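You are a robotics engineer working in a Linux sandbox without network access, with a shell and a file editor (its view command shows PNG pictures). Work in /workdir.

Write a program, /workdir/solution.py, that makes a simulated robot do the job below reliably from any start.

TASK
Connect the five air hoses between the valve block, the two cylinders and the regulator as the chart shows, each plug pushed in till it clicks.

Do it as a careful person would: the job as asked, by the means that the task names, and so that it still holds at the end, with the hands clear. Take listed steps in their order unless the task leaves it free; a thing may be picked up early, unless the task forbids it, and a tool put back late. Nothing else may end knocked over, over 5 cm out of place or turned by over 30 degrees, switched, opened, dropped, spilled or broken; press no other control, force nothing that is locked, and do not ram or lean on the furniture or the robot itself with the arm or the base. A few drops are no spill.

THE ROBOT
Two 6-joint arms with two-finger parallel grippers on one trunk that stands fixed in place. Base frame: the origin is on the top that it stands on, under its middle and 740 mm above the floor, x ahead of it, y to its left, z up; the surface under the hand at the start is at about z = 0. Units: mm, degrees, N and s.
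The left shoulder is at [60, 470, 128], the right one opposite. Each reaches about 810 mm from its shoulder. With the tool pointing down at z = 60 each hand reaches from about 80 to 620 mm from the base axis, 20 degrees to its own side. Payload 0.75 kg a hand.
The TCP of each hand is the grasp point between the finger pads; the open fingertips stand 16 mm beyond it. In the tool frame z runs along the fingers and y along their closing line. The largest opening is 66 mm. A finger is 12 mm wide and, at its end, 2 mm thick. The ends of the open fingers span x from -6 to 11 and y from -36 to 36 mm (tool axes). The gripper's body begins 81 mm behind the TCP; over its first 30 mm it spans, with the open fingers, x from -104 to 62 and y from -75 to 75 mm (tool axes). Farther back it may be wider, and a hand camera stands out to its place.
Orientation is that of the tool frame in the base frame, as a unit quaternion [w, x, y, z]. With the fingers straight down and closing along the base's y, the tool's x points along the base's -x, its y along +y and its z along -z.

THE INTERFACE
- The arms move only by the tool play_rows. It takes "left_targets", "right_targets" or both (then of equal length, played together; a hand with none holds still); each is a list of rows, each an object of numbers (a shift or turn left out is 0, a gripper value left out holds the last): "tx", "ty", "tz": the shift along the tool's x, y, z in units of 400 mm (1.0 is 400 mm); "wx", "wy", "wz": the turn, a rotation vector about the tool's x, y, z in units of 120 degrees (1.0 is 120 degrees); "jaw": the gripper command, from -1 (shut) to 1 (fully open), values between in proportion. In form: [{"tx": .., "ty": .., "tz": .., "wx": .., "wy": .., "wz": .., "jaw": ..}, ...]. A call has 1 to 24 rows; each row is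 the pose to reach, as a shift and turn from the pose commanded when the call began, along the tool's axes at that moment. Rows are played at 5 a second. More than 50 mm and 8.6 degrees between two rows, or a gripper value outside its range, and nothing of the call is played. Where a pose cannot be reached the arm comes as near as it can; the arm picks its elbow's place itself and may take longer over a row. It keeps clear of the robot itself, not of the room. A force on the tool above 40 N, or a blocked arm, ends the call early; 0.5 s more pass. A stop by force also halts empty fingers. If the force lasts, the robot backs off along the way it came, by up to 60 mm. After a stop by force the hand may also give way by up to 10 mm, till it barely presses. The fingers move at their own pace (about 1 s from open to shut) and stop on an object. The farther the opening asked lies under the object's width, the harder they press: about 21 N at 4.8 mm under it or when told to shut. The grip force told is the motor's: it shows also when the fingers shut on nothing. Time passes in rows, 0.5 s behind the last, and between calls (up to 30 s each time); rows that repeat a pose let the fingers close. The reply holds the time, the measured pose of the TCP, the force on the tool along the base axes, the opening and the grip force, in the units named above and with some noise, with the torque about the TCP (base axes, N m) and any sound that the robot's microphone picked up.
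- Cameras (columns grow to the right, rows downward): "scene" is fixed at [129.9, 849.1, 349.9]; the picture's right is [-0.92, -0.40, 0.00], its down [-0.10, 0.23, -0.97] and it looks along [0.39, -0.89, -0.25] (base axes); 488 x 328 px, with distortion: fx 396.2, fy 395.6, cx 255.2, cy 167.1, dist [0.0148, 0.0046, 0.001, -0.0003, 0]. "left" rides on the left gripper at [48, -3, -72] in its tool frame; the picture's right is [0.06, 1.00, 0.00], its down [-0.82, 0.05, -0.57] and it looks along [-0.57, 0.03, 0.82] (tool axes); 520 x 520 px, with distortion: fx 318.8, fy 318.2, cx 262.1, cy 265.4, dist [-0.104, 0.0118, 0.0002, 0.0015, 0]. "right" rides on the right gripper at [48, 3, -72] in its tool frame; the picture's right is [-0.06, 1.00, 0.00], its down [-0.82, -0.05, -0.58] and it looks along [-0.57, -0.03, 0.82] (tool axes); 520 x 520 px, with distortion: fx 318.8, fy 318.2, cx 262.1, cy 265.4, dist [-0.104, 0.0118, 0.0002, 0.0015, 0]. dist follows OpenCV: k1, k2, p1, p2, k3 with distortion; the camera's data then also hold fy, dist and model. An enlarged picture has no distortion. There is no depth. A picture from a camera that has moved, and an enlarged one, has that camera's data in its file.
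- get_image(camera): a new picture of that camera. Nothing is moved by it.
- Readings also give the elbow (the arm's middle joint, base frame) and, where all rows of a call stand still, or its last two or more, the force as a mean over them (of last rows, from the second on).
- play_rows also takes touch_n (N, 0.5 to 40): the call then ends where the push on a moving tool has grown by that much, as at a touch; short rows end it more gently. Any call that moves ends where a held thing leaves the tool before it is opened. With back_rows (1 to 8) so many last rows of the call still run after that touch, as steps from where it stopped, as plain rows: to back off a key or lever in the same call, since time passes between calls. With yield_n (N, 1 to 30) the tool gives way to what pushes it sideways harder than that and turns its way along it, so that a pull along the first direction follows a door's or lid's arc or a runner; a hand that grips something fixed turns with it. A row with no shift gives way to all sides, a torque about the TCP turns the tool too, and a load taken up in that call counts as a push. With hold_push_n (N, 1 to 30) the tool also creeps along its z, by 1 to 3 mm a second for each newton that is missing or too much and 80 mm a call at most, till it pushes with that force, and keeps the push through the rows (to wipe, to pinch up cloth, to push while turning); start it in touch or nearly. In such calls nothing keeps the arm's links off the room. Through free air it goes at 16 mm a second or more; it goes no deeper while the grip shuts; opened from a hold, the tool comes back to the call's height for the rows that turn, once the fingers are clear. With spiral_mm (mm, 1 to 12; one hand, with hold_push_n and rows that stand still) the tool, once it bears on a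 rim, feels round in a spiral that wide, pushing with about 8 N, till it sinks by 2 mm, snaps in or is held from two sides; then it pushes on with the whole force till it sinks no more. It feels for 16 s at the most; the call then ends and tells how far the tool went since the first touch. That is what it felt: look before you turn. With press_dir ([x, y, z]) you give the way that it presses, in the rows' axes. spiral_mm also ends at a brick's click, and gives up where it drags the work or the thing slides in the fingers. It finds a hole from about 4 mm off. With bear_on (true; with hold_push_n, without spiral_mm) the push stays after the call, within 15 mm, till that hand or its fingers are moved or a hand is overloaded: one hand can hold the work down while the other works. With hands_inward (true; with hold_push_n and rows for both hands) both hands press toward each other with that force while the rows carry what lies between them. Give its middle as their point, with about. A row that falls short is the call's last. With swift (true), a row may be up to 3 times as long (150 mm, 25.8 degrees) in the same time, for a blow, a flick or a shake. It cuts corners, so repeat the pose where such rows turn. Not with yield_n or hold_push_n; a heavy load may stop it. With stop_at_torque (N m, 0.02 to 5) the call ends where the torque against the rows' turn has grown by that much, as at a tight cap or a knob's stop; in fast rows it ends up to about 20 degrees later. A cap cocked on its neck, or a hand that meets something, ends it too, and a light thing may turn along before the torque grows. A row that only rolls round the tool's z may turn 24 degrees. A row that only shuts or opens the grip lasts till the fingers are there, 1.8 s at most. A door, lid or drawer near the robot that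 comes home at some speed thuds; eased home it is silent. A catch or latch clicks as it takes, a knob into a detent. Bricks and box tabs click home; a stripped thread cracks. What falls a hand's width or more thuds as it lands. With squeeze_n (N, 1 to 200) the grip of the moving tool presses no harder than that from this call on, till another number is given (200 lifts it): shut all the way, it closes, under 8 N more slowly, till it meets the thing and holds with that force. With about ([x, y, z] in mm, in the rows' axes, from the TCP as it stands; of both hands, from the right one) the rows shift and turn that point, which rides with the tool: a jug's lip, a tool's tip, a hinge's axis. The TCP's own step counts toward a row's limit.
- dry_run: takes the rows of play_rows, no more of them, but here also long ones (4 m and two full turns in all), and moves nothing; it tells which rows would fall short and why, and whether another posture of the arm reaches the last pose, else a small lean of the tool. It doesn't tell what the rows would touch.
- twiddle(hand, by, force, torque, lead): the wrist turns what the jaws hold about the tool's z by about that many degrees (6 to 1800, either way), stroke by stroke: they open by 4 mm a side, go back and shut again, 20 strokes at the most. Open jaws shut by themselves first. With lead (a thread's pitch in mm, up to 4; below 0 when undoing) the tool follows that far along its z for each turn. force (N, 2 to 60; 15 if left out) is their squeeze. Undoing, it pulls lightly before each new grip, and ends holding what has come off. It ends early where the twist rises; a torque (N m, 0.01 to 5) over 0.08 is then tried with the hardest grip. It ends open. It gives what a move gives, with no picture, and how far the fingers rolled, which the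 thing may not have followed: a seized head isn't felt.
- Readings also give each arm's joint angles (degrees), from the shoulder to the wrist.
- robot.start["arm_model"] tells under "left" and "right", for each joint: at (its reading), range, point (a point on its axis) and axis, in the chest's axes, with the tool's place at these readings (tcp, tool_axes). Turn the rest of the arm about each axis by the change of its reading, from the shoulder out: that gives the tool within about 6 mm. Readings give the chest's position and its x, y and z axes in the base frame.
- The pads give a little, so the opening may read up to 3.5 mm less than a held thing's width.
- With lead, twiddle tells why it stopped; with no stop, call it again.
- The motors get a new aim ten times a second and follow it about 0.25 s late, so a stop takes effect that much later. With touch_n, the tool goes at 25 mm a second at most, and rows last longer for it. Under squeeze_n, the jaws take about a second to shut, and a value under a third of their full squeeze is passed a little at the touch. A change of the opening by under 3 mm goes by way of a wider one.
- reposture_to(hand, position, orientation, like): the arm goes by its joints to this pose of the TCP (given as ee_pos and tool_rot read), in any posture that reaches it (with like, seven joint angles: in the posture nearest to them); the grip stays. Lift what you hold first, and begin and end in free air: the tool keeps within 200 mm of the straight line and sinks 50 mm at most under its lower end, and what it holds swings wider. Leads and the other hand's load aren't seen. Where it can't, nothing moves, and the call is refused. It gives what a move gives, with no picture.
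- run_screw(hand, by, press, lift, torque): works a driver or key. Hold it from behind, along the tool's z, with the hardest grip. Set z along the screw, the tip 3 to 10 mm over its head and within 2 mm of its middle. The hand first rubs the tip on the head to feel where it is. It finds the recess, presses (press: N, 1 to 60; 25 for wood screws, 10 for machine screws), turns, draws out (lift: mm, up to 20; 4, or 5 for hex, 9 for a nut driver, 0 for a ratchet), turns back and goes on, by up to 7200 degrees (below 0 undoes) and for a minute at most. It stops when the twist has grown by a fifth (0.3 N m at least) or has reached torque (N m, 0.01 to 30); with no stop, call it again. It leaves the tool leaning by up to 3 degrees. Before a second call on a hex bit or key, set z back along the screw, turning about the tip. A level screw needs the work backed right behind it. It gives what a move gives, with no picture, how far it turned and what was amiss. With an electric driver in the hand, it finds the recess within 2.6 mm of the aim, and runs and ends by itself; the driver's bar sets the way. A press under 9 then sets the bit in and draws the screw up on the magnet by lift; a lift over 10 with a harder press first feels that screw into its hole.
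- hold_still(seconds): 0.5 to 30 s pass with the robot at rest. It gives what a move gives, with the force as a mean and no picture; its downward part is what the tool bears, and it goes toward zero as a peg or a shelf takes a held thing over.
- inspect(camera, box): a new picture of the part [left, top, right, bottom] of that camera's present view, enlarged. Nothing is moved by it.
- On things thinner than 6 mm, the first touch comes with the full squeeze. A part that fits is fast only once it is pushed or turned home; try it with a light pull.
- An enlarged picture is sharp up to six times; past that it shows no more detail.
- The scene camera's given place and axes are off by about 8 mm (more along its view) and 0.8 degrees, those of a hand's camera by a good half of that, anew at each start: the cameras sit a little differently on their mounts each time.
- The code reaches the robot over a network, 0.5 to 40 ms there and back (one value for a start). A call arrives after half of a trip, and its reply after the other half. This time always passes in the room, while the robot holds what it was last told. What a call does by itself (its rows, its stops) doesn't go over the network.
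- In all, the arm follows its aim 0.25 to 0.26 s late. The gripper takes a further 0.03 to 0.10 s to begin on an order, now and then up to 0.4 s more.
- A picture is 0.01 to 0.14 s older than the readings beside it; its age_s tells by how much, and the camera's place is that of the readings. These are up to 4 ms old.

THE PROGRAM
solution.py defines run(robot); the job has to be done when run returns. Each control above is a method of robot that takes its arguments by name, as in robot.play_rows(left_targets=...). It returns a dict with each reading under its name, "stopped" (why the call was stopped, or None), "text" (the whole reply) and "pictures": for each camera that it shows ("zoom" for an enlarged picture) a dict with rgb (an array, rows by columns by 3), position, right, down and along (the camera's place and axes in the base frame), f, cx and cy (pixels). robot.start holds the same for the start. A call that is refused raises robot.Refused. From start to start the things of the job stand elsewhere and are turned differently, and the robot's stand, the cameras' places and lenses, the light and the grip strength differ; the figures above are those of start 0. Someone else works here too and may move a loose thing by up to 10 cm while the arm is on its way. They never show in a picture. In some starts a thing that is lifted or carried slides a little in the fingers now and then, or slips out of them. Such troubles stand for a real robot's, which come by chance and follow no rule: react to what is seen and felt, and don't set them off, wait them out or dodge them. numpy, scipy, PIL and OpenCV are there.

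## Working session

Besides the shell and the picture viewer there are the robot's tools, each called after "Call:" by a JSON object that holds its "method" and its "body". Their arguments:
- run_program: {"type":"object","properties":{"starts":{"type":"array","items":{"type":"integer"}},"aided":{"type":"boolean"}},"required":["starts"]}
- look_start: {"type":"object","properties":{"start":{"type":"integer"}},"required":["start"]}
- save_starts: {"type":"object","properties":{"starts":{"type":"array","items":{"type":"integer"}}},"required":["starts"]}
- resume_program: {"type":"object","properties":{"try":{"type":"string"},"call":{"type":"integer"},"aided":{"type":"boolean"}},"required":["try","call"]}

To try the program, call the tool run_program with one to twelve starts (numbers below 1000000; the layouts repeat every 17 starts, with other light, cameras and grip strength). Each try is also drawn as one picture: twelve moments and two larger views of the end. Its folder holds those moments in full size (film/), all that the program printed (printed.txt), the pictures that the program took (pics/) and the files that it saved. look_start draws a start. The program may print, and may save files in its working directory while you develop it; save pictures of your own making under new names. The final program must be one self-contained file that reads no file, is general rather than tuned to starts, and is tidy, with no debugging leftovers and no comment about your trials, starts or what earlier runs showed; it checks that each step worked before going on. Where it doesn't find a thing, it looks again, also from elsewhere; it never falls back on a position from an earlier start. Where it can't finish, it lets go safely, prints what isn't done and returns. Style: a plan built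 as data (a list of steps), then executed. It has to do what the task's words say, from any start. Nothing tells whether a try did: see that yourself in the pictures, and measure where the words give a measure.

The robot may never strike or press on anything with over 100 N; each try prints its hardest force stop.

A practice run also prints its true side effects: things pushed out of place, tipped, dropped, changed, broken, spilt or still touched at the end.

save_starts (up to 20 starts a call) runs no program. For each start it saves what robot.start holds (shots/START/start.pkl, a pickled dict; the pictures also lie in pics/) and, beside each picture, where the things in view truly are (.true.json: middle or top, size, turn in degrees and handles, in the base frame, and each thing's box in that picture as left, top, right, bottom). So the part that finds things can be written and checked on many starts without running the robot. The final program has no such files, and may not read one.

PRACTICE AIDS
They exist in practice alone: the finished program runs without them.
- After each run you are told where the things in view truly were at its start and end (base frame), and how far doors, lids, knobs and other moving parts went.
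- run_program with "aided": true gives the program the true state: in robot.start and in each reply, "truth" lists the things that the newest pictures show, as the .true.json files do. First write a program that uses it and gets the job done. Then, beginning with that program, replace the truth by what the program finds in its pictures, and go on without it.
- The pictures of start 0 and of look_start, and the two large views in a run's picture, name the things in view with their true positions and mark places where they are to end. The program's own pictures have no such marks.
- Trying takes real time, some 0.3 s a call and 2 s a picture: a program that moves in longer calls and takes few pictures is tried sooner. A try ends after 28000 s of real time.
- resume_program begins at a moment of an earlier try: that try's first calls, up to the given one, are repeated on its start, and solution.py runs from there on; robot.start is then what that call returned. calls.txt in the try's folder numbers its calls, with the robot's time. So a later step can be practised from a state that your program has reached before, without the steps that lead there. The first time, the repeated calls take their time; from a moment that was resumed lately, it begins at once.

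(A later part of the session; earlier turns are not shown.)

Call:
{"method": "run_program", "body": {"starts": [3400,3417,3434,3410,3427,3444,3413,3430,3447,3401,3405,3408]}}

```text
start 3400: the program ran to its end; ended at 1364 s after 923 calls; force stops 1, the hardest at 40 N; side effects: none; picture: runs/022_start3400/film.png
truly, at the start (base frame, mm): red air hose middle [353.0, 368.0, 4.0]; red hose plug middle [485.0, 343.0, 9.0], turned -119.0 degrees; red hose plug middle [445.0, 270.0, 9.0], turned -119.0 degrees; yellow air hose middle [284.0, 37.0, 4.0]; yellow hose plug middle [373.0, 138.0, 9.0], turned -59.0 degrees; yellow hose plug middle [415.0, 66.0, 9.0], turned -59.0 degrees; green air hose middle [228.0, -108.0, 5.0]; green hose plug middle [355.0, -44.0, 8.0], turned -78.0 degrees; green hose plug middle [351.0, -122.0, 9.0], turned -74.0 degrees; black air hose middle [359.0, -4.0, 9.0]; black hose plug middle [484.0, 50.0, 8.0], turned -90.0 degrees; black hose plug middle [484.0, -34.0, 9.0], turned -89.0 degrees; blue air hose middle [247.0, -199.0, 6.0]; blue hose plug middle [373.0, -187.0, 9.0], turned -106.0 degrees; blue hose plug middle [369.0, -264.0, 9.0], turned -101.0 degrees; hose chart middle [676.0, 109.0, 197.0], turned -94.0 degrees
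truly, at the end (base frame, mm): red air hose middle [380.0, 206.0, 24.0]; red hose plug middle [496.0, 315.0, 45.0], turned -90.0 degrees; red hose plug middle [496.0, 95.0, 45.0], turned -90.0 degrees; yellow air hose middle [371.0, 186.0, 25.0]; yellow hose plug middle [496.0, 225.0, 45.0], turned -90.0 degrees; yellow hose plug middle [496.0, 145.0, 45.0], turned -90.0 degrees; green air hose middle [394.0, -114.0, 39.0]; green hose plug middle [495.0, 44.0, 45.0], turned -87.0 degrees; green hose plug middle [496.0, -270.0, 45.0], turned -91.0 degrees; black air hose middle [379.0, -107.0, 22.0]; black hose plug middle [496.0, -5.0, 45.0], turned -88.0 degrees; black hose plug middle [496.0, -170.0, 45.0], turned -90.0 degrees; blue air hose middle [425.0, -187.0, 30.0]; blue hose plug middle [496.0, -56.0, 46.0], turned -90.0 degrees; blue hose plug middle [496.0, -354.0, 45.0], turned -93.0 degrees
All five hoses are connected. | setbacks 1 tugs 9 line-ups 11 pops 1
calls 923 pics 202 time 1364.0 cpu 333

start 3417: the program ran to its end; ended at 1140 s after 798 calls; force stops 0; side effects: none; picture: runs/022_start3417/film.png
truly, at the start (base frame, mm): red air hose middle [353.0, 368.0, 4.0]; red hose plug middle [485.0, 343.0, 9.0], turned -119.0 degrees; red hose plug middle [445.0, 270.0, 9.0], turned -119.0 degrees; yellow air hose middle [284.0, 37.0, 4.0]; yellow hose plug middle [373.0, 138.0, 9.0], turned -59.0 degrees; yellow hose plug middle [415.0, 66.0, 9.0], turned -59.0 degrees; green air hose middle [228.0, -108.0, 5.0]; green hose plug middle [355.0, -44.0, 8.0], turned -78.0 degrees; green hose plug middle [351.0, -122.0, 9.0], turned -74.0 degrees; black air hose middle [359.0, -4.0, 9.0]; black hose plug middle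 [484.0, 50.0, 8.0], turned -90.0 degrees; black hose plug middle [484.0, -34.0, 9.0], turned -89.0 degrees; blue air hose middle [247.0, -199.0, 6.0]; blue hose plug middle [373.0, -187.0, 9.0], turned -106.0 degrees; blue hose plug middle [369.0, -264.0, 9.0], turned -101.0 degrees; hose chart middle [676.0, 109.0, 197.0], turned -94.0 degrees
truly, at the end (base frame, mm): red air hose middle [380.0, 206.0, 24.0]; red hose plug middle [496.0, 315.0, 45.0], turned -90.0 degrees; red hose plug middle [496.0, 95.0, 45.0], turned -90.0 degrees; yellow air hose middle [371.0, 187.0, 25.0]; yellow hose plug middle [496.0, 225.0, 45.0], turned -90.0 degrees; yellow hose plug middle [496.0, 145.0, 45.0], turned -90.0 degrees; green air hose middle [395.0, -114.0, 36.0]; green hose plug middle [495.0, 44.0, 45.0], turned -87.0 degrees; green hose plug middle [496.0, -270.0, 45.0], turned -91.0 degrees; black air hose middle [378.0, -104.0, 23.0]; black hose plug middle [496.0, -6.0, 45.0], turned -88.0 degrees; black hose plug middle [496.0, -170.0, 45.0], turned -90.0 degrees; blue air hose middle [398.0, -197.0, 28.0]; blue hose plug middle [496.0, -55.0, 45.0], turned -89.0 degrees; blue hose plug middle [496.0, -354.0, 45.0], turned -93.0 degrees
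All five hoses are connected. | setbacks 1 tugs 7 line-ups 10 pops 0
calls 798 pics 162 time 1139.8 cpu 287

start 3434: the program ran to its end; ended at 1314 s after 908 calls; force stops 1, the hardest at 40 N; side effects: none; picture: runs/022_start3434/film.png
truly, at the start (base frame, mm): red air hose middle [353.0, 368.0, 4.0]; red hose plug middle [485.0, 343.0, 9.0], turned -119.0 degrees; red hose plug middle [445.0, 270.0, 9.0], turned -119.0 degrees; yellow air hose middle [284.0, 37.0, 4.0]; yellow hose plug middle [373.0, 138.0, 9.0], turned -59.0 degrees; yellow hose plug middle [415.0, 66.0, 9.0], turned -59.0 degrees; green air hose middle [228.0, -108.0, 5.0]; green hose plug middle [355.0, -44.0, 8.0], turned -78.0 degrees; green hose plug middle [351.0, -122.0, 9.0], turned -74.0 degrees; black air hose middle [359.0, -4.0, 9.0]; black hose plug middle [484.0, 50.0, 8.0], turned -90.0 degrees; black hose plug middle [484.0, -34.0, 9.0], turned -89.0 degrees; blue air hose middle [247.0, -199.0, 6.0]; blue hose plug middle [373.0, -187.0, 9.0], turned -106.0 degrees; blue hose plug middle [369.0, -264.0, 9.0], turned -101.0 degrees; hose chart middle [676.0, 109.0, 197.0], turned -94.0 degrees
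truly, at the end (base frame, mm): red air hose middle [380.0, 206.0, 24.0]; red hose plug middle [496.0, 315.0, 45.0], turned -90.0 degrees; red hose plug middle [496.0, 95.0, 45.0], turned -91.0 degrees; yellow air hose middle [371.0, 186.0, 25.0]; yellow hose plug middle [496.0, 225.0, 45.0], turned -90.0 degrees; yellow hose plug middle [496.0, 145.0, 45.0], turned -90.0 degrees; green air hose middle [396.0, -114.0, 35.0]; green hose plug middle [496.0, 44.0, 45.0], turned -88.0 degrees; green hose plug middle [496.0, -270.0, 45.0], turned -90.0 degrees; black air hose middle [378.0, -108.0, 23.0]; black hose plug middle [496.0, -5.0, 45.0], turned -88.0 degrees; black hose plug middle [496.0, -170.0, 45.0], turned -90.0 degrees; blue air hose middle [392.0, -206.0, 28.0]; blue hose plug middle [496.0, -56.0, 45.0], turned -88.0 degrees; blue hose plug middle [496.0, -354.0, 45.0], turned -92.0 degrees
All five hoses are connected. | setbacks 2 tugs 6 line-ups 12 pops 2
calls 908 pics 193 time 1314.0 cpu 308

start 3410: the program ran to its end; ended at 1345 s after 935 calls; force stops 1, the hardest at 40 N; side effects: none; picture: runs/022_start3410/film.png
truly, at the start (base frame, mm): red air hose middle [289.0, 151.0, 4.0]; red hose plug middle [419.0, 188.0, 9.0], turned -92.0 degrees; red hose plug middle [415.0, 105.0, 9.0], turned -92.0 degrees; yellow air hose middle [222.0, -8.0, 6.0]; yellow hose plug middle [337.0, 61.0, 9.0], turned -76.0 degrees; yellow hose plug middle [354.0, -15.0, 9.0], turned -76.0 degrees; green air hose middle [196.0, -222.0, 4.0]; green hose plug middle [330.0, -224.0, 9.0], turned -109.0 degrees; green hose plug middle [302.0, -303.0, 9.0], turned -109.0 degrees; black air hose middle [204.0, -68.0, 5.0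]; black hose plug middle [335.0, -76.0, 9.0], turned -111.0 degrees; black hose plug middle [313.0, -145.0, 9.0], turned -108.0 degrees; blue air hose middle [292.0, -355.0, 4.0]; blue hose plug middle [426.0, -327.0, 9.0], turned -101.0 degrees; blue hose plug middle [411.0, -409.0, 9.0], turned -101.0 degrees
truly, at the end (base frame, mm): red air hose middle [330.0, 110.0, 23.0]; red hose plug middle [446.0, 215.0, 45.0], turned -90.0 degrees; red hose plug middle [446.0, -5.0, 45.0], turned -91.0 degrees; yellow air hose middle [321.0, 88.0, 24.0]; yellow hose plug middle [446.0, 125.0, 45.0], turned -90.0 degrees; yellow hose plug middle [446.0, 45.0, 45.0], turned -89.0 degrees; green air hose middle [353.0, -197.0, 35.0]; green hose plug middle [446.0, -55.0, 45.0], turned -89.0 degrees; green hose plug middle [444.0, -369.0, 45.0], turned -92.0 degrees; black air hose middle [324.0, -188.0, 24.0]; black hose plug middle [446.0, -105.0, 45.0], turned -89.0 degrees; black hose plug middle [446.0, -270.0, 45.0], turned -91.0 degrees; blue air hose middle [343.0, -308.0, 30.0]; blue hose plug middle [446.0, -155.0, 45.0], turned -89.0 degrees; blue hose plug middle [446.0, -455.0, 45.0], turned -90.0 degrees
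All five hoses are connected. | setbacks 1 tugs 8 line-ups 11 pops 1
calls 935 pics 197 time 1345.1 cpu 309

start 3427: the program ran to its end; ended at 1277 s after 878 calls; force stops 1, the hardest at 40 N; side effects: none; picture: runs/022_start3427/film.png
truly, at the start (base frame, mm): red air hose middle [289.0, 151.0, 4.0]; red hose plug middle [419.0, 188.0, 9.0], turned -92.0 degrees; red hose plug middle [415.0, 105.0, 9.0], turned -92.0 degrees; yellow air hose middle [222.0, -8.0, 6.0]; yellow hose plug middle [337.0, 61.0, 9.0], turned -76.0 degrees; yellow hose plug middle [354.0, -15.0, 9.0], turned -76.0 degrees; green air hose middle [196.0, -222.0, 4.0]; green hose plug middle [330.0, -224.0, 9.0], turned -109.0 degrees; green hose plug middle [302.0, -303.0, 9.0], turned -109.0 degrees; black air hose middle [204.0, -68.0, 5.0]; black hose plug middle [335.0, -76.0, 9.0], turned -111.0 degrees; black hose plug middle [313.0, -145.0, 9.0], turned -108.0 degrees; blue air hose middle [292.0, -355.0, 4.0]; blue hose plug middle [426.0, -327.0, 9.0], turned -101.0 degrees; blue hose plug middle [411.0, -409.0, 9.0], turned -101.0 degrees; hose chart middle [654.0, 11.0, 197.0], turned -93.0 degrees
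truly, at the end (base frame, mm): red air hose middle [330.0, 110.0, 23.0]; red hose plug middle [446.0, 215.0, 45.0], turned -90.0 degrees; red hose plug middle [446.0, -4.0, 45.0], turned -92.0 degrees; yellow air hose middle [321.0, 89.0, 24.0]; yellow hose plug middle [446.0, 125.0, 45.0], turned -90.0 degrees; yellow hose plug middle [446.0, 44.0, 45.0], turned -88.0 degrees; green air hose middle [353.0, -192.0, 46.0]; green hose plug middle [446.0, -55.0, 45.0], turned -89.0 degrees; green hose plug middle [444.0, -369.0, 45.0], turned -92.0 degrees; black air hose middle [363.0, -142.0, 44.0]; black hose plug middle [446.0, -105.0, 45.0], turned -91.0 degrees; black hose plug middle [446.0, -270.0, 45.0], turned -91.0 degrees; blue air hose middle [344.0, -307.0, 31.0]; blue hose plug middle [446.0, -155.0, 45.0], turned -90.0 degrees; blue hose plug middle [446.0, -454.0, 45.0], turned -92.0 degrees
All five hoses are connected. | setbacks 1 tugs 6 line-ups 11 pops 1
calls 878 pics 181 time 1276.5 cpu 285

start 3444: the program ran to its end; ended at 1272 s after 895 calls; force stops 2, the hardest at 44 N; side effects: none; picture: runs/022_start3444/film.png
truly, at the start (base frame, mm): red air hose middle [289.0, 151.0, 4.0]; red hose plug middle [419.0, 188.0, 9.0], turned -92.0 degrees; red hose plug middle [415.0, 105.0, 9.0], turned -92.0 degrees; yellow air hose middle [222.0, -8.0, 6.0]; yellow hose plug middle [337.0, 61.0, 9.0], turned -76.0 degrees; yellow hose plug middle [354.0, -15.0, 9.0], turned -76.0 degrees; green air hose middle [196.0, -222.0, 4.0]; green hose plug middle [330.0, -224.0, 9.0], turned -109.0 degrees; green hose plug middle [302.0, -303.0, 9.0], turned -109.0 degrees; black air hose middle [204.0, -68.0, 5.0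]; black hose plug middle [335.0, -76.0, 9.0], turned -111.0 degrees; black hose plug middle [313.0, -145.0, 9.0], turned -108.0 degrees; blue air hose middle [292.0, -355.0, 4.0]; blue hose plug middle [426.0, -327.0, 9.0], turned -101.0 degrees; blue hose plug middle [411.0, -409.0, 9.0], turned -101.0 degrees; hose chart middle [654.0, 11.0, 197.0], turned -93.0 degrees
truly, at the end (base frame, mm): red air hose middle [330.0, 106.0, 23.0]; red hose plug middle [446.0, 215.0, 45.0], turned -89.0 degrees; red hose plug middle [446.0, -5.0, 44.0], turned -91.0 degrees; yellow air hose middle [321.0, 90.0, 24.0]; yellow hose plug middle [446.0, 125.0, 45.0], turned -90.0 degrees; yellow hose plug middle [446.0, 45.0, 45.0], turned -90.0 degrees; green air hose middle [364.0, -188.0, 38.0]; green hose plug middle [445.0, -55.0, 44.0], turned -89.0 degrees; green hose plug middle [446.0, -369.0, 45.0], turned -92.0 degrees; black air hose middle [324.0, -188.0, 24.0]; black hose plug middle [446.0, -105.0, 45.0], turned -90.0 degrees; blue air hose middle [342.0, -308.0, 31.0]; blue hose plug middle [446.0, -156.0, 45.0], turned -88.0 degrees; blue hose plug middle [446.0, -454.0, 45.0], turned -92.0 degrees
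All five hoses are connected. | setbacks 2 tugs 8 line-ups 11 pops 1
calls 895 pics 176 time 1272.1 cpu 284

start 3413: the program ran to its end; ended at 898 s after 621 calls; force stops 0; side effects: none; picture: runs/022_start3413/film.png
truly, at the start (base frame, mm): red air hose middle [252.0, 208.0, 4.0]; red hose plug middle [386.0, 197.0, 9.0], turned -113.0 degrees; red hose plug middle [353.0, 120.0, 9.0], turned -113.0 degrees; yellow air hose middle [204.0, -76.0, 6.0]; yellow hose plug middle [327.0, -25.0, 9.0], turned -86.0 degrees; yellow hose plug middle [335.0, -112.0, 8.0], turned -88.0 degrees; green air hose middle [112.0, -208.0, 6.0]; green hose plug middle [234.0, -136.0, 8.0], turned -78.0 degrees; green hose plug middle [241.0, -242.0, 9.0], turned -83.0 degrees; black air hose middle [290.0, -24.0, 4.0]; black hose plug middle [421.0, 6.0, 9.0], turned -96.0 degrees; black hose plug middle [413.0, -78.0, 9.0], turned -95.0 degrees; blue air hose middle [171.0, -294.0, 6.0]; blue hose plug middle [293.0, -258.0, 9.0], turned -92.0 degrees; blue hose plug middle [304.0, -331.0, 9.0], turned -90.0 degrees; hose chart middle [641.0, -17.0, 197.0], turned -91.0 degrees
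truly, at the end (base frame, mm): red air hose middle [330.0, 105.0, 23.0]; red hose plug middle [446.0, 215.0, 45.0], turned -90.0 degrees; red hose plug middle [446.0, -5.0, 45.0], turned -90.0 degrees; yellow air hose middle [321.0, 86.0, 25.0]; yellow hose plug middle [446.0, 125.0, 45.0], turned -90.0 degrees; yellow hose plug middle [446.0, 45.0, 45.0], turned -90.0 degrees; green air hose middle [345.0, -214.0, 32.0]; green hose plug middle [446.0, -56.0, 45.0], turned -87.0 degrees; green hose plug middle [446.0, -369.0, 45.0], turned -92.0 degrees; black air hose middle [325.0, -185.0, 22.0]; black hose plug middle [446.0, -105.0, 45.0], turned -89.0 degrees; black hose plug middle [446.0, -270.0, 45.0], turned -90.0 degrees; blue air hose middle [347.0, -300.0, 30.0]; blue hose plug middle [445.0, -156.0, 45.0], turned -88.0 degrees; blue hose plug middle [446.0, -454.0, 45.0], turned -92.0 degrees
All five hoses are connected. | setbacks 0 tugs 3 line-ups 10 pops 0
calls 621 pics 130 time 898.0 cpu 231

start 3430: the program ran to its end; ended at 964 s after 639 calls; force stops 0; side effects: none; picture: runs/022_start3430/film.png
truly, at the start (base frame, mm): red air hose middle [252.0, 208.0, 4.0]; red hose plug middle [386.0, 197.0, 9.0], turned -113.0 degrees; red hose plug middle [353.0, 120.0, 9.0], turned -113.0 degrees; yellow air hose middle [204.0, -76.0, 6.0]; yellow hose plug middle [327.0, -25.0, 9.0], turned -86.0 degrees; yellow hose plug middle [335.0, -112.0, 8.0], turned -88.0 degrees; green air hose middle [112.0, -208.0, 6.0]; green hose plug middle [234.0, -136.0, 8.0], turned -78.0 degrees; green hose plug middle [241.0, -242.0, 9.0], turned -83.0 degrees; black air hose middle [290.0, -24.0, 4.0]; black hose plug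 middle [421.0, 6.0, 9.0], turned -96.0 degrees; black hose plug middle [413.0, -78.0, 9.0], turned -95.0 degrees; blue air hose middle [171.0, -294.0, 6.0]; blue hose plug middle [293.0, -258.0, 9.0], turned -92.0 degrees; blue hose plug middle [304.0, -331.0, 9.0], turned -90.0 degrees; hose chart middle [641.0, -17.0, 197.0], turned -91.0 degrees
truly, at the end (base frame, mm): red air hose middle [330.0, 105.0, 23.0]; red hose plug middle [446.0, 215.0, 45.0], turned -90.0 degrees; red hose plug middle [446.0, -5.0, 45.0], turned -91.0 degrees; yellow air hose middle [321.0, 86.0, 25.0]; yellow hose plug middle [446.0, 125.0, 45.0], turned -90.0 degrees; yellow hose plug middle [446.0, 45.0, 45.0], turned -90.0 degrees; green air hose middle [352.0, -203.0, 32.0]; green hose plug middle [446.0, -55.0, 45.0], turned -89.0 degrees; green hose plug middle [446.0, -369.0, 45.0], turned -94.0 degrees; black air hose middle [325.0, -188.0, 20.0]; black hose plug middle [446.0, -105.0, 45.0], turned -90.0 degrees; black hose plug middle [446.0, -270.0, 45.0], turned -90.0 degrees; blue air hose middle [380.0, -295.0, 43.0]; blue hose plug middle [446.0, -156.0, 45.0], turned -86.0 degrees; blue hose plug middle [446.0, -453.0, 45.0], turned -95.0 degrees
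All five hoses are connected. | setbacks 1 tugs 2 line-ups 10 pops 0
calls 639 pics 135 time 963.6 cpu 268

start 3447: the program ran to its end; ended at 1022 s after 717 calls; force stops 0; side effects: none; picture: runs/022_start3447/film.png
truly, at the start (base frame, mm): red air hose middle [252.0, 208.0, 4.0]; red hose plug middle [386.0, 197.0, 9.0], turned -113.0 degrees; red hose plug middle [353.0, 120.0, 9.0], turned -113.0 degrees; yellow air hose middle [204.0, -76.0, 6.0]; yellow hose plug middle [327.0, -25.0, 9.0], turned -86.0 degrees; yellow hose plug middle [335.0, -112.0, 8.0], turned -88.0 degrees; green air hose middle [112.0, -208.0, 6.0]; green hose plug middle [234.0, -136.0, 8.0], turned -78.0 degrees; green hose plug middle [241.0, -242.0, 9.0], turned -83.0 degrees; black air hose middle [290.0, -24.0, 4.0]; black hose plug middle [421.0, 6.0, 9.0], turned -96.0 degrees; black hose plug middle [413.0, -78.0, 9.0], turned -95.0 degrees; blue air hose middle [171.0, -294.0, 6.0]; blue hose plug middle [293.0, -258.0, 9.0], turned -92.0 degrees; blue hose plug middle [304.0, -331.0, 9.0], turned -90.0 degrees; hose chart middle [641.0, -17.0, 197.0], turned -91.0 degrees
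truly, at the end (base frame, mm): red air hose middle [330.0, 105.0, 23.0]; red hose plug middle [446.0, 215.0, 45.0], turned -90.0 degrees; red hose plug middle [446.0, -5.0, 45.0], turned -90.0 degrees; yellow air hose middle [321.0, 86.0, 25.0]; yellow hose plug middle [446.0, 125.0, 45.0], turned -90.0 degrees; yellow hose plug middle [446.0, 45.0, 45.0], turned -90.0 degrees; green air hose middle [345.0, -214.0, 33.0]; green hose plug middle [446.0, -56.0, 45.0], turned -87.0 degrees; green hose plug middle [446.0, -370.0, 45.0], turned -90.0 degrees; black air hose middle [325.0, -187.0, 21.0]; black hose plug middle [446.0, -105.0, 45.0], turned -90.0 degrees; black hose plug middle [446.0, -270.0, 45.0], turned -90.0 degrees; blue air hose middle [354.0, -291.0, 31.0]; blue hose plug middle [446.0, -155.0, 45.0], turned -89.0 degrees; blue hose plug middle [445.0, -454.0, 45.0], turned -93.0 degrees
All five hoses are connected. | setbacks 0 tugs 3 line-ups 10 pops 0
calls 717 pics 160 time 1021.7 cpu 241

start 3401: the program ran to its end; ended at 979 s after 689 calls; force stops 0; side effects: none; picture: runs/022_start3401/film.png
truly, at the start (base frame, mm): red air hose middle [342.0, 340.0, 4.0]; red hose plug middle [477.0, 341.0, 9.0], turned -108.0 degrees; red hose plug middle [451.0, 261.0, 9.0], turned -108.0 degrees; yellow air hose middle [268.0, 95.0, 4.0]; yellow hose plug middle [391.0, 148.0, 9.0], turned -85.0 degrees; yellow hose plug middle [398.0, 64.0, 9.0], turned -85.0 degrees; green air hose middle [229.0, -208.0, 4.0]; green hose plug middle [311.0, -102.0, 9.0], turned -56.0 degrees; green hose plug middle [358.0, -171.0, 9.0], turned -56.0 degrees; black air hose middle [325.0, -43.0, 4.0]; black hose plug middle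 [451.0, -13.0, 9.0], turned -90.0 degrees; black hose plug middle [452.0, -97.0, 9.0], turned -90.0 degrees; blue air hose middle [314.0, -314.0, 4.0]; blue hose plug middle [446.0, -287.0, 9.0], turned -97.0 degrees; blue hose plug middle [436.0, -370.0, 9.0], turned -97.0 degrees; hose chart middle [710.0, 34.0, 197.0], turned -89.0 degrees
truly, at the end (base frame, mm): red air hose middle [379.0, 205.0, 26.0]; red hose plug middle [496.0, 315.0, 45.0], turned -90.0 degrees; red hose plug middle [496.0, 95.0, 45.0], turned -90.0 degrees; yellow air hose middle [372.0, 191.0, 24.0]; yellow hose plug middle [496.0, 225.0, 45.0], turned -90.0 degrees; green air hose middle [400.0, -112.0, 31.0]; green hose plug middle [496.0, 44.0, 45.0], turned -88.0 degrees; green hose plug middle [496.0, -269.0, 44.0], turned -91.0 degrees; black air hose middle [375.0, -78.0, 23.0]; black hose plug middle [496.0, -5.0, 45.0], turned -89.0 degrees; black hose plug middle [496.0, -170.0, 45.0], turned -91.0 degrees; blue air hose middle [393.0, -205.0, 32.0]; blue hose plug middle [496.0, -55.0, 45.0], turned -90.0 degrees; blue hose plug middle [496.0, -355.0, 45.0], turned -91.0 degrees
All five hoses are connected. | setbacks 2 tugs 4 line-ups 10 pops 0
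calls 689 pics 148 time 978.8 cpu 225

start 3405: the program ran to its end; ended at 880 s after 627 calls; force stops 0; side effects: none; picture: runs/022_start3405/film.png
truly, at the start (base frame, mm): red air hose middle [306.0, 317.0, 4.0]; red hose plug middle [440.0, 324.0, 9.0], turned -105.0 degrees; red hose plug middle [418.0, 243.0, 9.0], turned -105.0 degrees; yellow air hose middle [311.0, 195.0, 4.0]; yellow hose plug middle [440.0, 159.0, 9.0], turned -124.0 degrees; yellow hose plug middle [393.0, 89.0, 9.0], turned -124.0 degrees; green air hose middle [234.0, -108.0, 4.0]; green hose plug middle [368.0, -119.0, 9.0], turned -113.0 degrees; green hose plug middle [335.0, -196.0, 9.0], turned -113.0 degrees; black air hose middle [355.0, -156.0, 8.0]; black hose plug middle [446.0, -60.0, 9.0], turned -60.0 degrees; black hose plug middle [487.0, -134.0, 9.0], turned -60.0 degrees; blue air hose middle [316.0, -308.0, 4.0]; blue hose plug middle [445.0, -272.0, 9.0], turned -93.0 degrees; blue hose plug middle [441.0, -356.0, 9.0], turned -93.0 degrees; hose chart middle [698.0, 64.0, 197.0], turned -89.0 degrees
truly, at the end (base frame, mm): red air hose middle [379.0, 204.0, 26.0]; red hose plug middle [496.0, 315.0, 45.0], turned -89.0 degrees; red hose plug middle [496.0, 95.0, 45.0], turned -90.0 degrees; yellow air hose middle [372.0, 192.0, 24.0]; yellow hose plug middle [496.0, 225.0, 45.0], turned -90.0 degrees; yellow hose plug middle [496.0, 145.0, 45.0], turned -90.0 degrees; green air hose middle [396.0, -111.0, 29.0]; green hose plug middle [496.0, 44.0, 45.0], turned -88.0 degrees; green hose plug middle [496.0, -269.0, 45.0], turned -92.0 degrees; black air hose middle [375.0, -85.0, 23.0]; black hose plug middle [496.0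, -5.0, 45.0], turned -90.0 degrees; black hose plug middle [496.0, -170.0, 45.0], turned -91.0 degrees; blue air hose middle [393.0, -206.0, 31.0]; blue hose plug middle [496.0, -55.0, 45.0], turned -89.0 degrees; blue hose plug middle [496.0, -355.0, 45.0], turned -90.0 degrees
All five hoses are connected. | setbacks 0 tugs 4 line-ups 10 pops 0
calls 627 pics 126 time 880.0 cpu 227

start 3408: the program ran to its end; ended at 921 s after 651 calls; force stops 0; side effects: none; picture: runs/022_start3408/film.png
truly, at the start (base frame, mm): red air hose middle [303.0, 237.0, 4.0]; red hose plug middle [428.0, 286.0, 9.0], turned -87.0 degrees; red hose plug middle [433.0, 202.0, 9.0], turned -87.0 degrees; yellow air hose middle [287.0, 108.0, 4.0]; yellow hose plug middle [416.0, 154.0, 9.0], turned -87.0 degrees; yellow hose plug middle [412.0, 84.0, 9.0], turned -79.0 degrees; green air hose middle [235.0, -215.0, 9.0]; green hose plug middle [307.0, -101.0, 9.0], turned -53.0 degrees; green hose plug middle [370.0, -182.0, 9.0], turned -60.0 degrees; black air hose middle [291.0, 7.0, 5.0]; black hose plug middle [416.0, -5.0, 8.0], turned -113.0 degrees; black hose plug middle [410.0, -45.0, 8.0], turned -98.0 degrees; blue air hose middle [229.0, -248.0, 4.0]; blue hose plug middle [353.0, -299.0, 9.0], turned -129.0 degrees; blue hose plug middle [313.0, -344.0, 9.0], turned -119.0 degrees; hose chart middle [715.0, -53.0, 197.0], turned -89.0 degrees
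truly, at the end (base frame, mm): red air hose middle [379.0, 205.0, 26.0]; red hose plug middle [496.0, 315.0, 45.0], turned -90.0 degrees; red hose plug middle [496.0, 95.0, 45.0], turned -90.0 degrees; yellow air hose middle [371.0, 191.0, 24.0]; yellow hose plug middle [496.0, 225.0, 45.0], turned -90.0 degrees; yellow hose plug middle [496.0, 145.0, 45.0], turned -90.0 degrees; green air hose middle [398.0, -110.0, 31.0]; green hose plug middle [496.0, 45.0, 45.0], turned -89.0 degrees; green hose plug middle [496.0, -270.0, 45.0], turned -91.0 degrees; black air hose middle [375.0, -85.0, 23.0]; black hose plug middle [496.0, -5.0, 45.0], turned -90.0 degrees; black hose plug middle [496.0, -170.0, 45.0], turned -90.0 degrees; blue air hose middle [393.0, -206.0, 32.0]; blue hose plug middle [496.0, -55.0, 45.0], turned -90.0 degrees; blue hose plug middle [496.0, -355.0, 45.0], turned -90.0 degrees
All five hoses are connected. | setbacks 1 tugs 4 line-ups 10 pops 0
calls 651 pics 133 time 921.5 cpu 232
```

```bash
cd /workdir; mkdir -p dev/old/v22; cp dev/p[1-6]_*.py dev/old/v22/; dev/tr.sh 022_start{3400,3417,3434,3410,3427,3444} | grep -v "^calib\|^plan" | sed 's/\[[0-9]*\]travel[lr] [-0-9,]*\/[0-9.]*//g' | cut -c1-230
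```

```text
== 022_start3400
cross bla>gre@298 bla>yel@384 gre>blu@188 blu>gre@249
P1r 4r [166] red 487,342,8 -29,0 >F1 L s c0.0 p25 ~ OK
[207] red 474,251,8 2,0 >2 L  ~ OK
[250] yel 373,137,8 30,-0 >F2 L hose36 c0.0 p30 w5.0 [266] laid down 301,102
[275] yel 345,127,9 30,0 >F2 L s c0.3 p30 ~ OK
1l OUTr [410] gre 376,-115,9 66,0 >P2 R ferrule22 c0.0 p25 w8.1 [423]NOTE right hand out of reach, approached as far as the arm can: row 1 (row 1: the arm can't take that pose from this posture; short by 0.0 mm and 4.0 degre [426]
[436] gre 382,-204,10 48,-1 >P2 R hose36 c3.6 p20 w4.3 [457] laid down 293,-230
[466] gre 309,-197,8 67,2 >P2 R s c0.0 p26 ~ OK  
[529] gre 258,-135,9 86,1 followed >3 R hose36 c0.0 p35 w4.7 [546] laid down 208,-123
3r [603] blu 476,-331,13 -50,-24 >IN R hose48 c0.1 p23 w4.6 [621] laid down 381,-296
[632] blu 454,-320,13 -36,-19 >IN R hose36 c0.0 p20 w4.1 [650] laid down 346,-267
[665] blu 461,-278,12 -4,-23 >IN R hose48 c0.0 p25 w4.4 [682] laid down 332,-273
[711] blu 446,-280,12 10,-18 followed >IN R hose36 c0.0 p20 w4.3 [729] laid down 296,-334
[740] blu 406,-338,9 -18,1 >IN R s c0.1 p30 ~ OK 
 [800] seated black depth 11.3 share 0.84 
 [802] seated black depth 11.1 share 0.86 
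 [804] seated black depth 11.4 share 0.82
The black plug is not home in port P1.  31:13.7 [823]NONE STOP stopped in row 3 (right hand): the force on the tool passed its limit at 40 N (the reading
Setback in step check: stopped in row 3 (right hand): the force on the tool passed its limit at 40 N (the readings are from after the stop); the comma [824]POP [828] laid down 427,-171 [830]RESET -2,-1,-5
 [847] seated black depth 8.3 share 0.03 
 [849] seated black depth 9.7 share 0.00 
 [851] seated black depth 9.5 share 0.01
The black plug is not home in port P1.  
[865] bla 437,-184,8 -18,2 >P1 R  OK   
All five hoses are connected.
== 022_start3417
cross bla>gre@300 bla>yel@383 gre>blu@187 blu>gre@247
P1r 4r [153] red 487,342,7 -29,1 >F1 L s c0.0 p25 ~ OK
[195] red 475,252,7 1,1 >2 L  ~ OK
[239] yel 372,137,7 30,-0 >F2 L hose36 c0.0 p30 w5.4 [255] laid down 300,102
[264] yel 346,126,8 30,1 >F2 L s c0.2 p30 ~ OK
1l OUTr [392] gre 378,-117,8 64,1 >P2 R ferrule22 c0.3 p25 w8.1 [405]NOTE right hand out of reach, approached as far as the arm can: row 1 (row 1: the arm can't take that pose from this posture; short by 0.0 mm and 4.0 degre [408]
[418] gre 384,-203,9 47,-0 >P2 R hose36 c4.3 p20 !something keeps the fingers from the green plug
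[448] gre 384,-202,9 46,-1 >P2 R ferrule22 c3.4 p20 w7.4 [466] laid down 368,-283
[475] gre 414,-268,15 14,5 >P2 R s c4.2 p31 OK
[521] gre 302,-129,9 57,-1 >3 R hose36 c0.0 p20 w5.2 [538] laid down 242,-176
3r [596] blu 476,-330,13 -49,-25 >IN R hose48 c0.1 p23 w4.7 [613] laid down 381,-296
[624] blu 476,-301,13 -23,-22 >IN R hose60 c0.0 p25 w4.6 [646] laid down 338,-278
[655] blu 474,-293,11 8,-16 >IN R hose36 c0.0 p20 w4.6 [673] laid down 341,-256
[682] blu 448,-303,11 -3,-14 >IN R s c0.0 p20 31:14.1 OK 
 [746] seated black depth 11.7 share 0.84 
 [748] seated black depth 11.3 share 0.84 
 [750] seated black depth 11.8 share 0.86
The black plug is not home in port P1.  31:15.7 34:17.0 
All five hoses are connected.
== 022_start3434
cross bla>gre@298 bla>yel@385 gre>blu@186 blu>gre@248
P1r 4r [156] red 487,342,7 -29,0 >F1 L s c0.0 p25 ~ OK
[198] red 472,254,8 4,0 >2 L  ~ OK
[240] yel 373,136,9 30,-0 >F2 L hose36 c0.0 p30 w4.9 [257] laid down 300,101
[266] yel 345,129,9 31,2 >F2 L s c1.2 p30 ~ OK
1l OUTr [405] gre 374,-116,9 65,1 >P2 R ferrule22 c0.1 p25 w8.2 [418]NOTE right hand out of reach, approached as far as the arm can: row 1 (row 1: the arm can't take that pose from this posture; short by 0.0 mm and 3.0 degre [421]
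[431] gre 380,-205,8 48,2 >P2 R hose36 c4.7 p26 w4.8 [451] laid down 292,-231
[460] gre 308,-204,9 68,1 >P2 R s c0.0 p31 ~ OK
[526] gre 255,-133,9 87,3 followed >3 R hose36 c0.0 p31 w4.8 [544] laid down 212,-151
3r [601] blu 478,-330,13 -49,-24 >IN R hose72 c2.7 p30 w0.1 !the fingers did not close on the blue hose alone
[630] blu 476,-335,13 -56,-22 >IN R hose108 c3.8 p30 w4.8 [643]POP [646]THUD [647] laid down 357,-272
 [663] seated black depth 11.6 share 0.84 
 [665] seated black depth 11.9 share 0.86 
 [667] seated black depth 11.9 share 0.84
The black plug is not home in port P1.  31:13.7 [691]NONE STOP stopped in row 3 (right hand): the force on the tool passed its limit at 40 N (the reading !stopped in row 3 (right hand): the force on the tool passed its limit  [692
 [713] seated black depth 9.0 share 0.01 
 [715] seated black depth 10.3 share 0.00 
 [717] seated black depth 10.6 share 0.02
The black plug is not home in port P1. 
 [719] seated green depth -2.0 share 0.00
 [721] seated green depth -2.0 share 0.00 
 [723] seated green depth -2.0 share 0.00
The green plug is not home in port P2.
[734] blu 484,-213,9 5,1 >IN R  ~ OK 
P1r [847] gre 385,-156,22 -24,-0 >P2 R s c1.9 p30 ~ [867]held29.1/s0.68 OK   
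All five hoses are connected.
== 022_start3410
cross bla>yel@257 yel>bla@138
P1r 4r [151] gre 302,-305,9 -19,-1 >P2 R hose36 c0.0 p30 w5.0 [167] laid down 227,-276
[176] gre 280,-301,8 -24,-1 >P2 R hose36 c0.0 p30 w5.1 [192] laid down 309,-349
P2r [249] gre 344,-209,8 37,-0 >3 R s c0.0 p20 [266]held20.4/s0.86 OK
[292] red 423,186,8 -3,0 >F1 L  ~ OK
[335] red 411,103,7 -14,0 >2 L  31:13.5 OK 
[384] yel 305,37,8 60,0 >F2 R ferrule22 c0.0 p25 w8.0 [402] laid down 262,-13
[411] yel 280,18,8 59,1 >F2 L s c0.0 p26 ~ OK
[479] yel 380,-174,11 -48,-12 followed >1 R s c0.0 p20 [493]NONE STOP stopped in row 6 (right hand): the force on the tool passed its limit at 40 N (the reading !stopped in row 6 (right hand): the force on the tool passed its limi
[508] yel 428,1,56 38,5 >1 R hose48 c0.0 p35  w4.7 [522]POP [526] laid down 280,-29 [527]THUD
 [533] seated red depth 11.7 share 0.89 
 [536] seated red depth 11.0 share 0.84 
 [538] seated red depth 11.3 share 0.91
The red plug is not home in port 2.  31:13.8 34:13.8 
 [565] seated green depth -2.0 share 0.00 
 [567] seated green depth -2.0 share 0.00 
 [569] seated green depth -2.0 share 0.00
The green plug is not home in port 3. 
 [575] seated green depth 10.8 share 0.82
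 [577] seated green depth 10.5 share 0.84
 [579] seated green depth 11.2 share 0.82
The green plug is not home in port P2. 31:16.5 34:17.7
[612] yel 317,-140,23 -56,7 >1 L s c1.8 p35 ~ [632]held21.2/s0.82 OK
[662] blu 425,-413,8 -10,1 >OUT R hose36 c0.0 p31 w5.2 [679] laid down 328,-382
OUTr [731] blu 406,-328,8 16,-0 >IN R hose36 c0.0 p20 w4.7 [747] laid down 305,-338
[756] blu 335,-312,8 44,0 >IN R s c0.0 p26 ~ OK 
 [806] seated green depth 11.7 share 0.80
 [808] seated green depth 11.5 share 0.86
[841] gre 359,38,14 62,-27 followed >3 R hose48 c0.0 p10 w5.1 [861] laid down 316,-62
[870] gre 381,-95,10 3,9 >3 R s c0.6 p35 OK   
 [928] seated green depth 11.7 share 0.80
 [930] seated green depth 11.5 share 0.86
 [932] seated green depth 11.8 share 0.82
All five hoses are connected.
== 022_start3427
cross bla>yel@257 yel>bla@138
P1r 4r [148] gre 301,-305,8 -19,-0 >P2 R hose36 c0.0 p30 w5.1 [164] laid down 226,-276
[173] gre 274,-304,8 -25,1 >P2 R hose36 c0.0 p30 w4.8 [189] laid down 303,-350
P2r [250] gre 343,-210,8 38,-1 >3 R s c0.0 p20 [266]held20.1/s0.95 OK
[293] red 422,185,7 -3,1 >F1 L  ~ OK
[340] red 417,101,7 -11,1 >2 L  OK 
[387] yel 306,38,7 60,2 >F2 R hose36 c0.0 p25 w4.3 [409] laid down 256,-25
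[418] yel 279,18,9 60,-0 >F2 L s c0.0 p26 ~ OK
[486] yel 378,-175,11 -49,-12 followed >1 R s c0.0 p20 [500]NONE STOP stopped in row 5 (right hand): the force on the tool passed its limit at 40 N (the reading !stopped in row 5 (right hand): the force on the tool passed its limi
[515] yel 445,-27,46 14,-6 >1 R hose36 c0.0 p26 w4.4 [529]POP [533] laid down 300,-36
 [540] seated red depth 10.3 share 0.91 
 [543] seated red depth 10.5 share 0.84 
 [545] seated red depth 11.0 share 0.89
The red plug is not home in port 2.  31:14.1 34:14.5 
 [577] seated green depth -2.0 share 0.00 
 [579] seated green depth -2.0 share 0.00 
 [581] seated green depth -2.0 share 0.00
The green plug is not home in port 3. 
 [587] seated green depth 10.5 share 0.86
 [589] seated green depth 10.5 share 0.77
 [591] seated green depth 10.7 share 0.82
The green plug is not home in port P2. 31:16.9 34:17.2
[623] yel 319,-132,24 -54,13 >1 L s c1.6 p40 ~ OK
[672] blu 425,-413,8 -9,1 >OUT R hose36 c0.0 p26 w5.0 [690] laid down 345,-408
OUTr [745] blu 423,-331,8 12,-1 >IN R s c0.6 p26 ~ OK 
 [797] seated green depth 11.6 share 0.84
 [799] seated green depth 11.3 share 0.86
 [801] seated green depth 11.4 share 0.86
[813] gre 374,-174,11 -25,14 >3 R s c1.3 p40 ~ OK  
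 [871] seated green depth 11.4 share 0.82
 [873] seated green depth 11.2 share 0.86
 [875] seated green depth 11.3 share 0.82
All five hoses are connected.
== 022_start3444
cross yel>bla@139 bla>yel@257
P1r 4r [154] gre 302,-304,8 -19,-0 >P2 R hose36 c0.0 p30 w5.2 [170] laid down 227,-275
[179] gre 272,-301,9 -23,-1 >P2 R ferrule22 c0.0 p30 w7.2 [199] laid down 206,-246
[208] gre 256,-293,7 -36,1 >P2 R s c0.4 p30 ~ OK
[254] gre 340,-209,8 38,-0 >3 R s c0.0 p20 [271]held20.1/s0.98 OK
[298] red 422,186,8 -3,1 >F1 L  ~ OK
2l [389] yel 305,37,9 60,1 >F2 R ferrule22 c0.0 p25 w8.0 [407] laid down 262,-13
[416] yel 279,17,8 59,-0 >F2 L s c0.0 p26 ~ OK
[468] yel 378,-175,10 -49,-12 >1 R s c0.0 p20 [482]NONE STOP stopped in row 5 (right hand): the force on the tool passed its limit at 44 N (the reading !stopped in row 5 (right hand): the force on the tool passed its limit  [487] 
[497] yel 427,-52,8 -2,1 >1 R hose84 c0.0 p30 w4.4 [515] laid down 256,-42 
[526] yel 327,-88,8 -39,0 >1 L  ~ OK
[574] blu 422,-413,9 -11,0 >OUT R hose36 c0.0 p31 w4.6 [592] laid down 325,-380
OUTr [652] blu 407,-326,8 17,1 >IN R hose36 c0.2 p20 w5.0 [670] laid down 291,-302
[679] blu 312,-278,8 54,1 >IN R s c0.0 p26 ~ OK
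 [724] seated red depth 11.5 share 0.91
 [727] seated red depth 10.7 share 0.83 
 [729] seated red depth 11.1 share 0.91
The red plug is not home in port 2.  31:13.3 34:13.5    
 [769] seated green depth 11.1 share 0.80
 [771] seated green depth 10.7 share 0.86
 [773] seated green depth 11.2 share 0.82
The green plug is not home in port P2. 31:15.6 [792]NONE STOP stopped in row 3 (right hand): the force on the tool passed its limit at 40 N (the reading
Setback in step check: stopped in row 3 (right hand): the force on the tool passed its limit at 40 N (the readings are from after the stop); the comma [793]POP [797] laid down 378,-372 [799]RESET -2,-1,-5
 [818] seated green depth -2.0 share 0.00
 [820] seated green depth -2.0 share 0.00
 [822] seated green depth -2.0 share 0.00
The green plug is not home in port P2.
[834] gre 374,-371,9 -54,2 >P2 R  OK  
All five hoses are connected.
```

```bash
cd /workdir; ls; wc -l dev/p*.py; cat dev/build.sh; cat dev/stub.py
```

```text
dev
pics
runs
shots
solution.py
start0
v
  236 dev/p1_geom.py
  187 dev/p2_calib.py
  195 dev/p3_arm.py
  421 dev/p4_plugs.py
  217 dev/p5_plan.py
  493 dev/p6_job.py
   12 dev/plot.py
    9 dev/prep004.py
 1770 total
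#!/bin/bash
cat /workdir/dev/p[1-6]_*.py > ${1:-/workdir/dev/built.py}
python3 -c "import ast,sys; ast.parse(open('${1:-/workdir/dev/built.py}').read())" && wc -l ${1:-/workdir/dev/built.py}
import sys; sys.path.insert(0,'/workdir/dev')
from tracer import run
```

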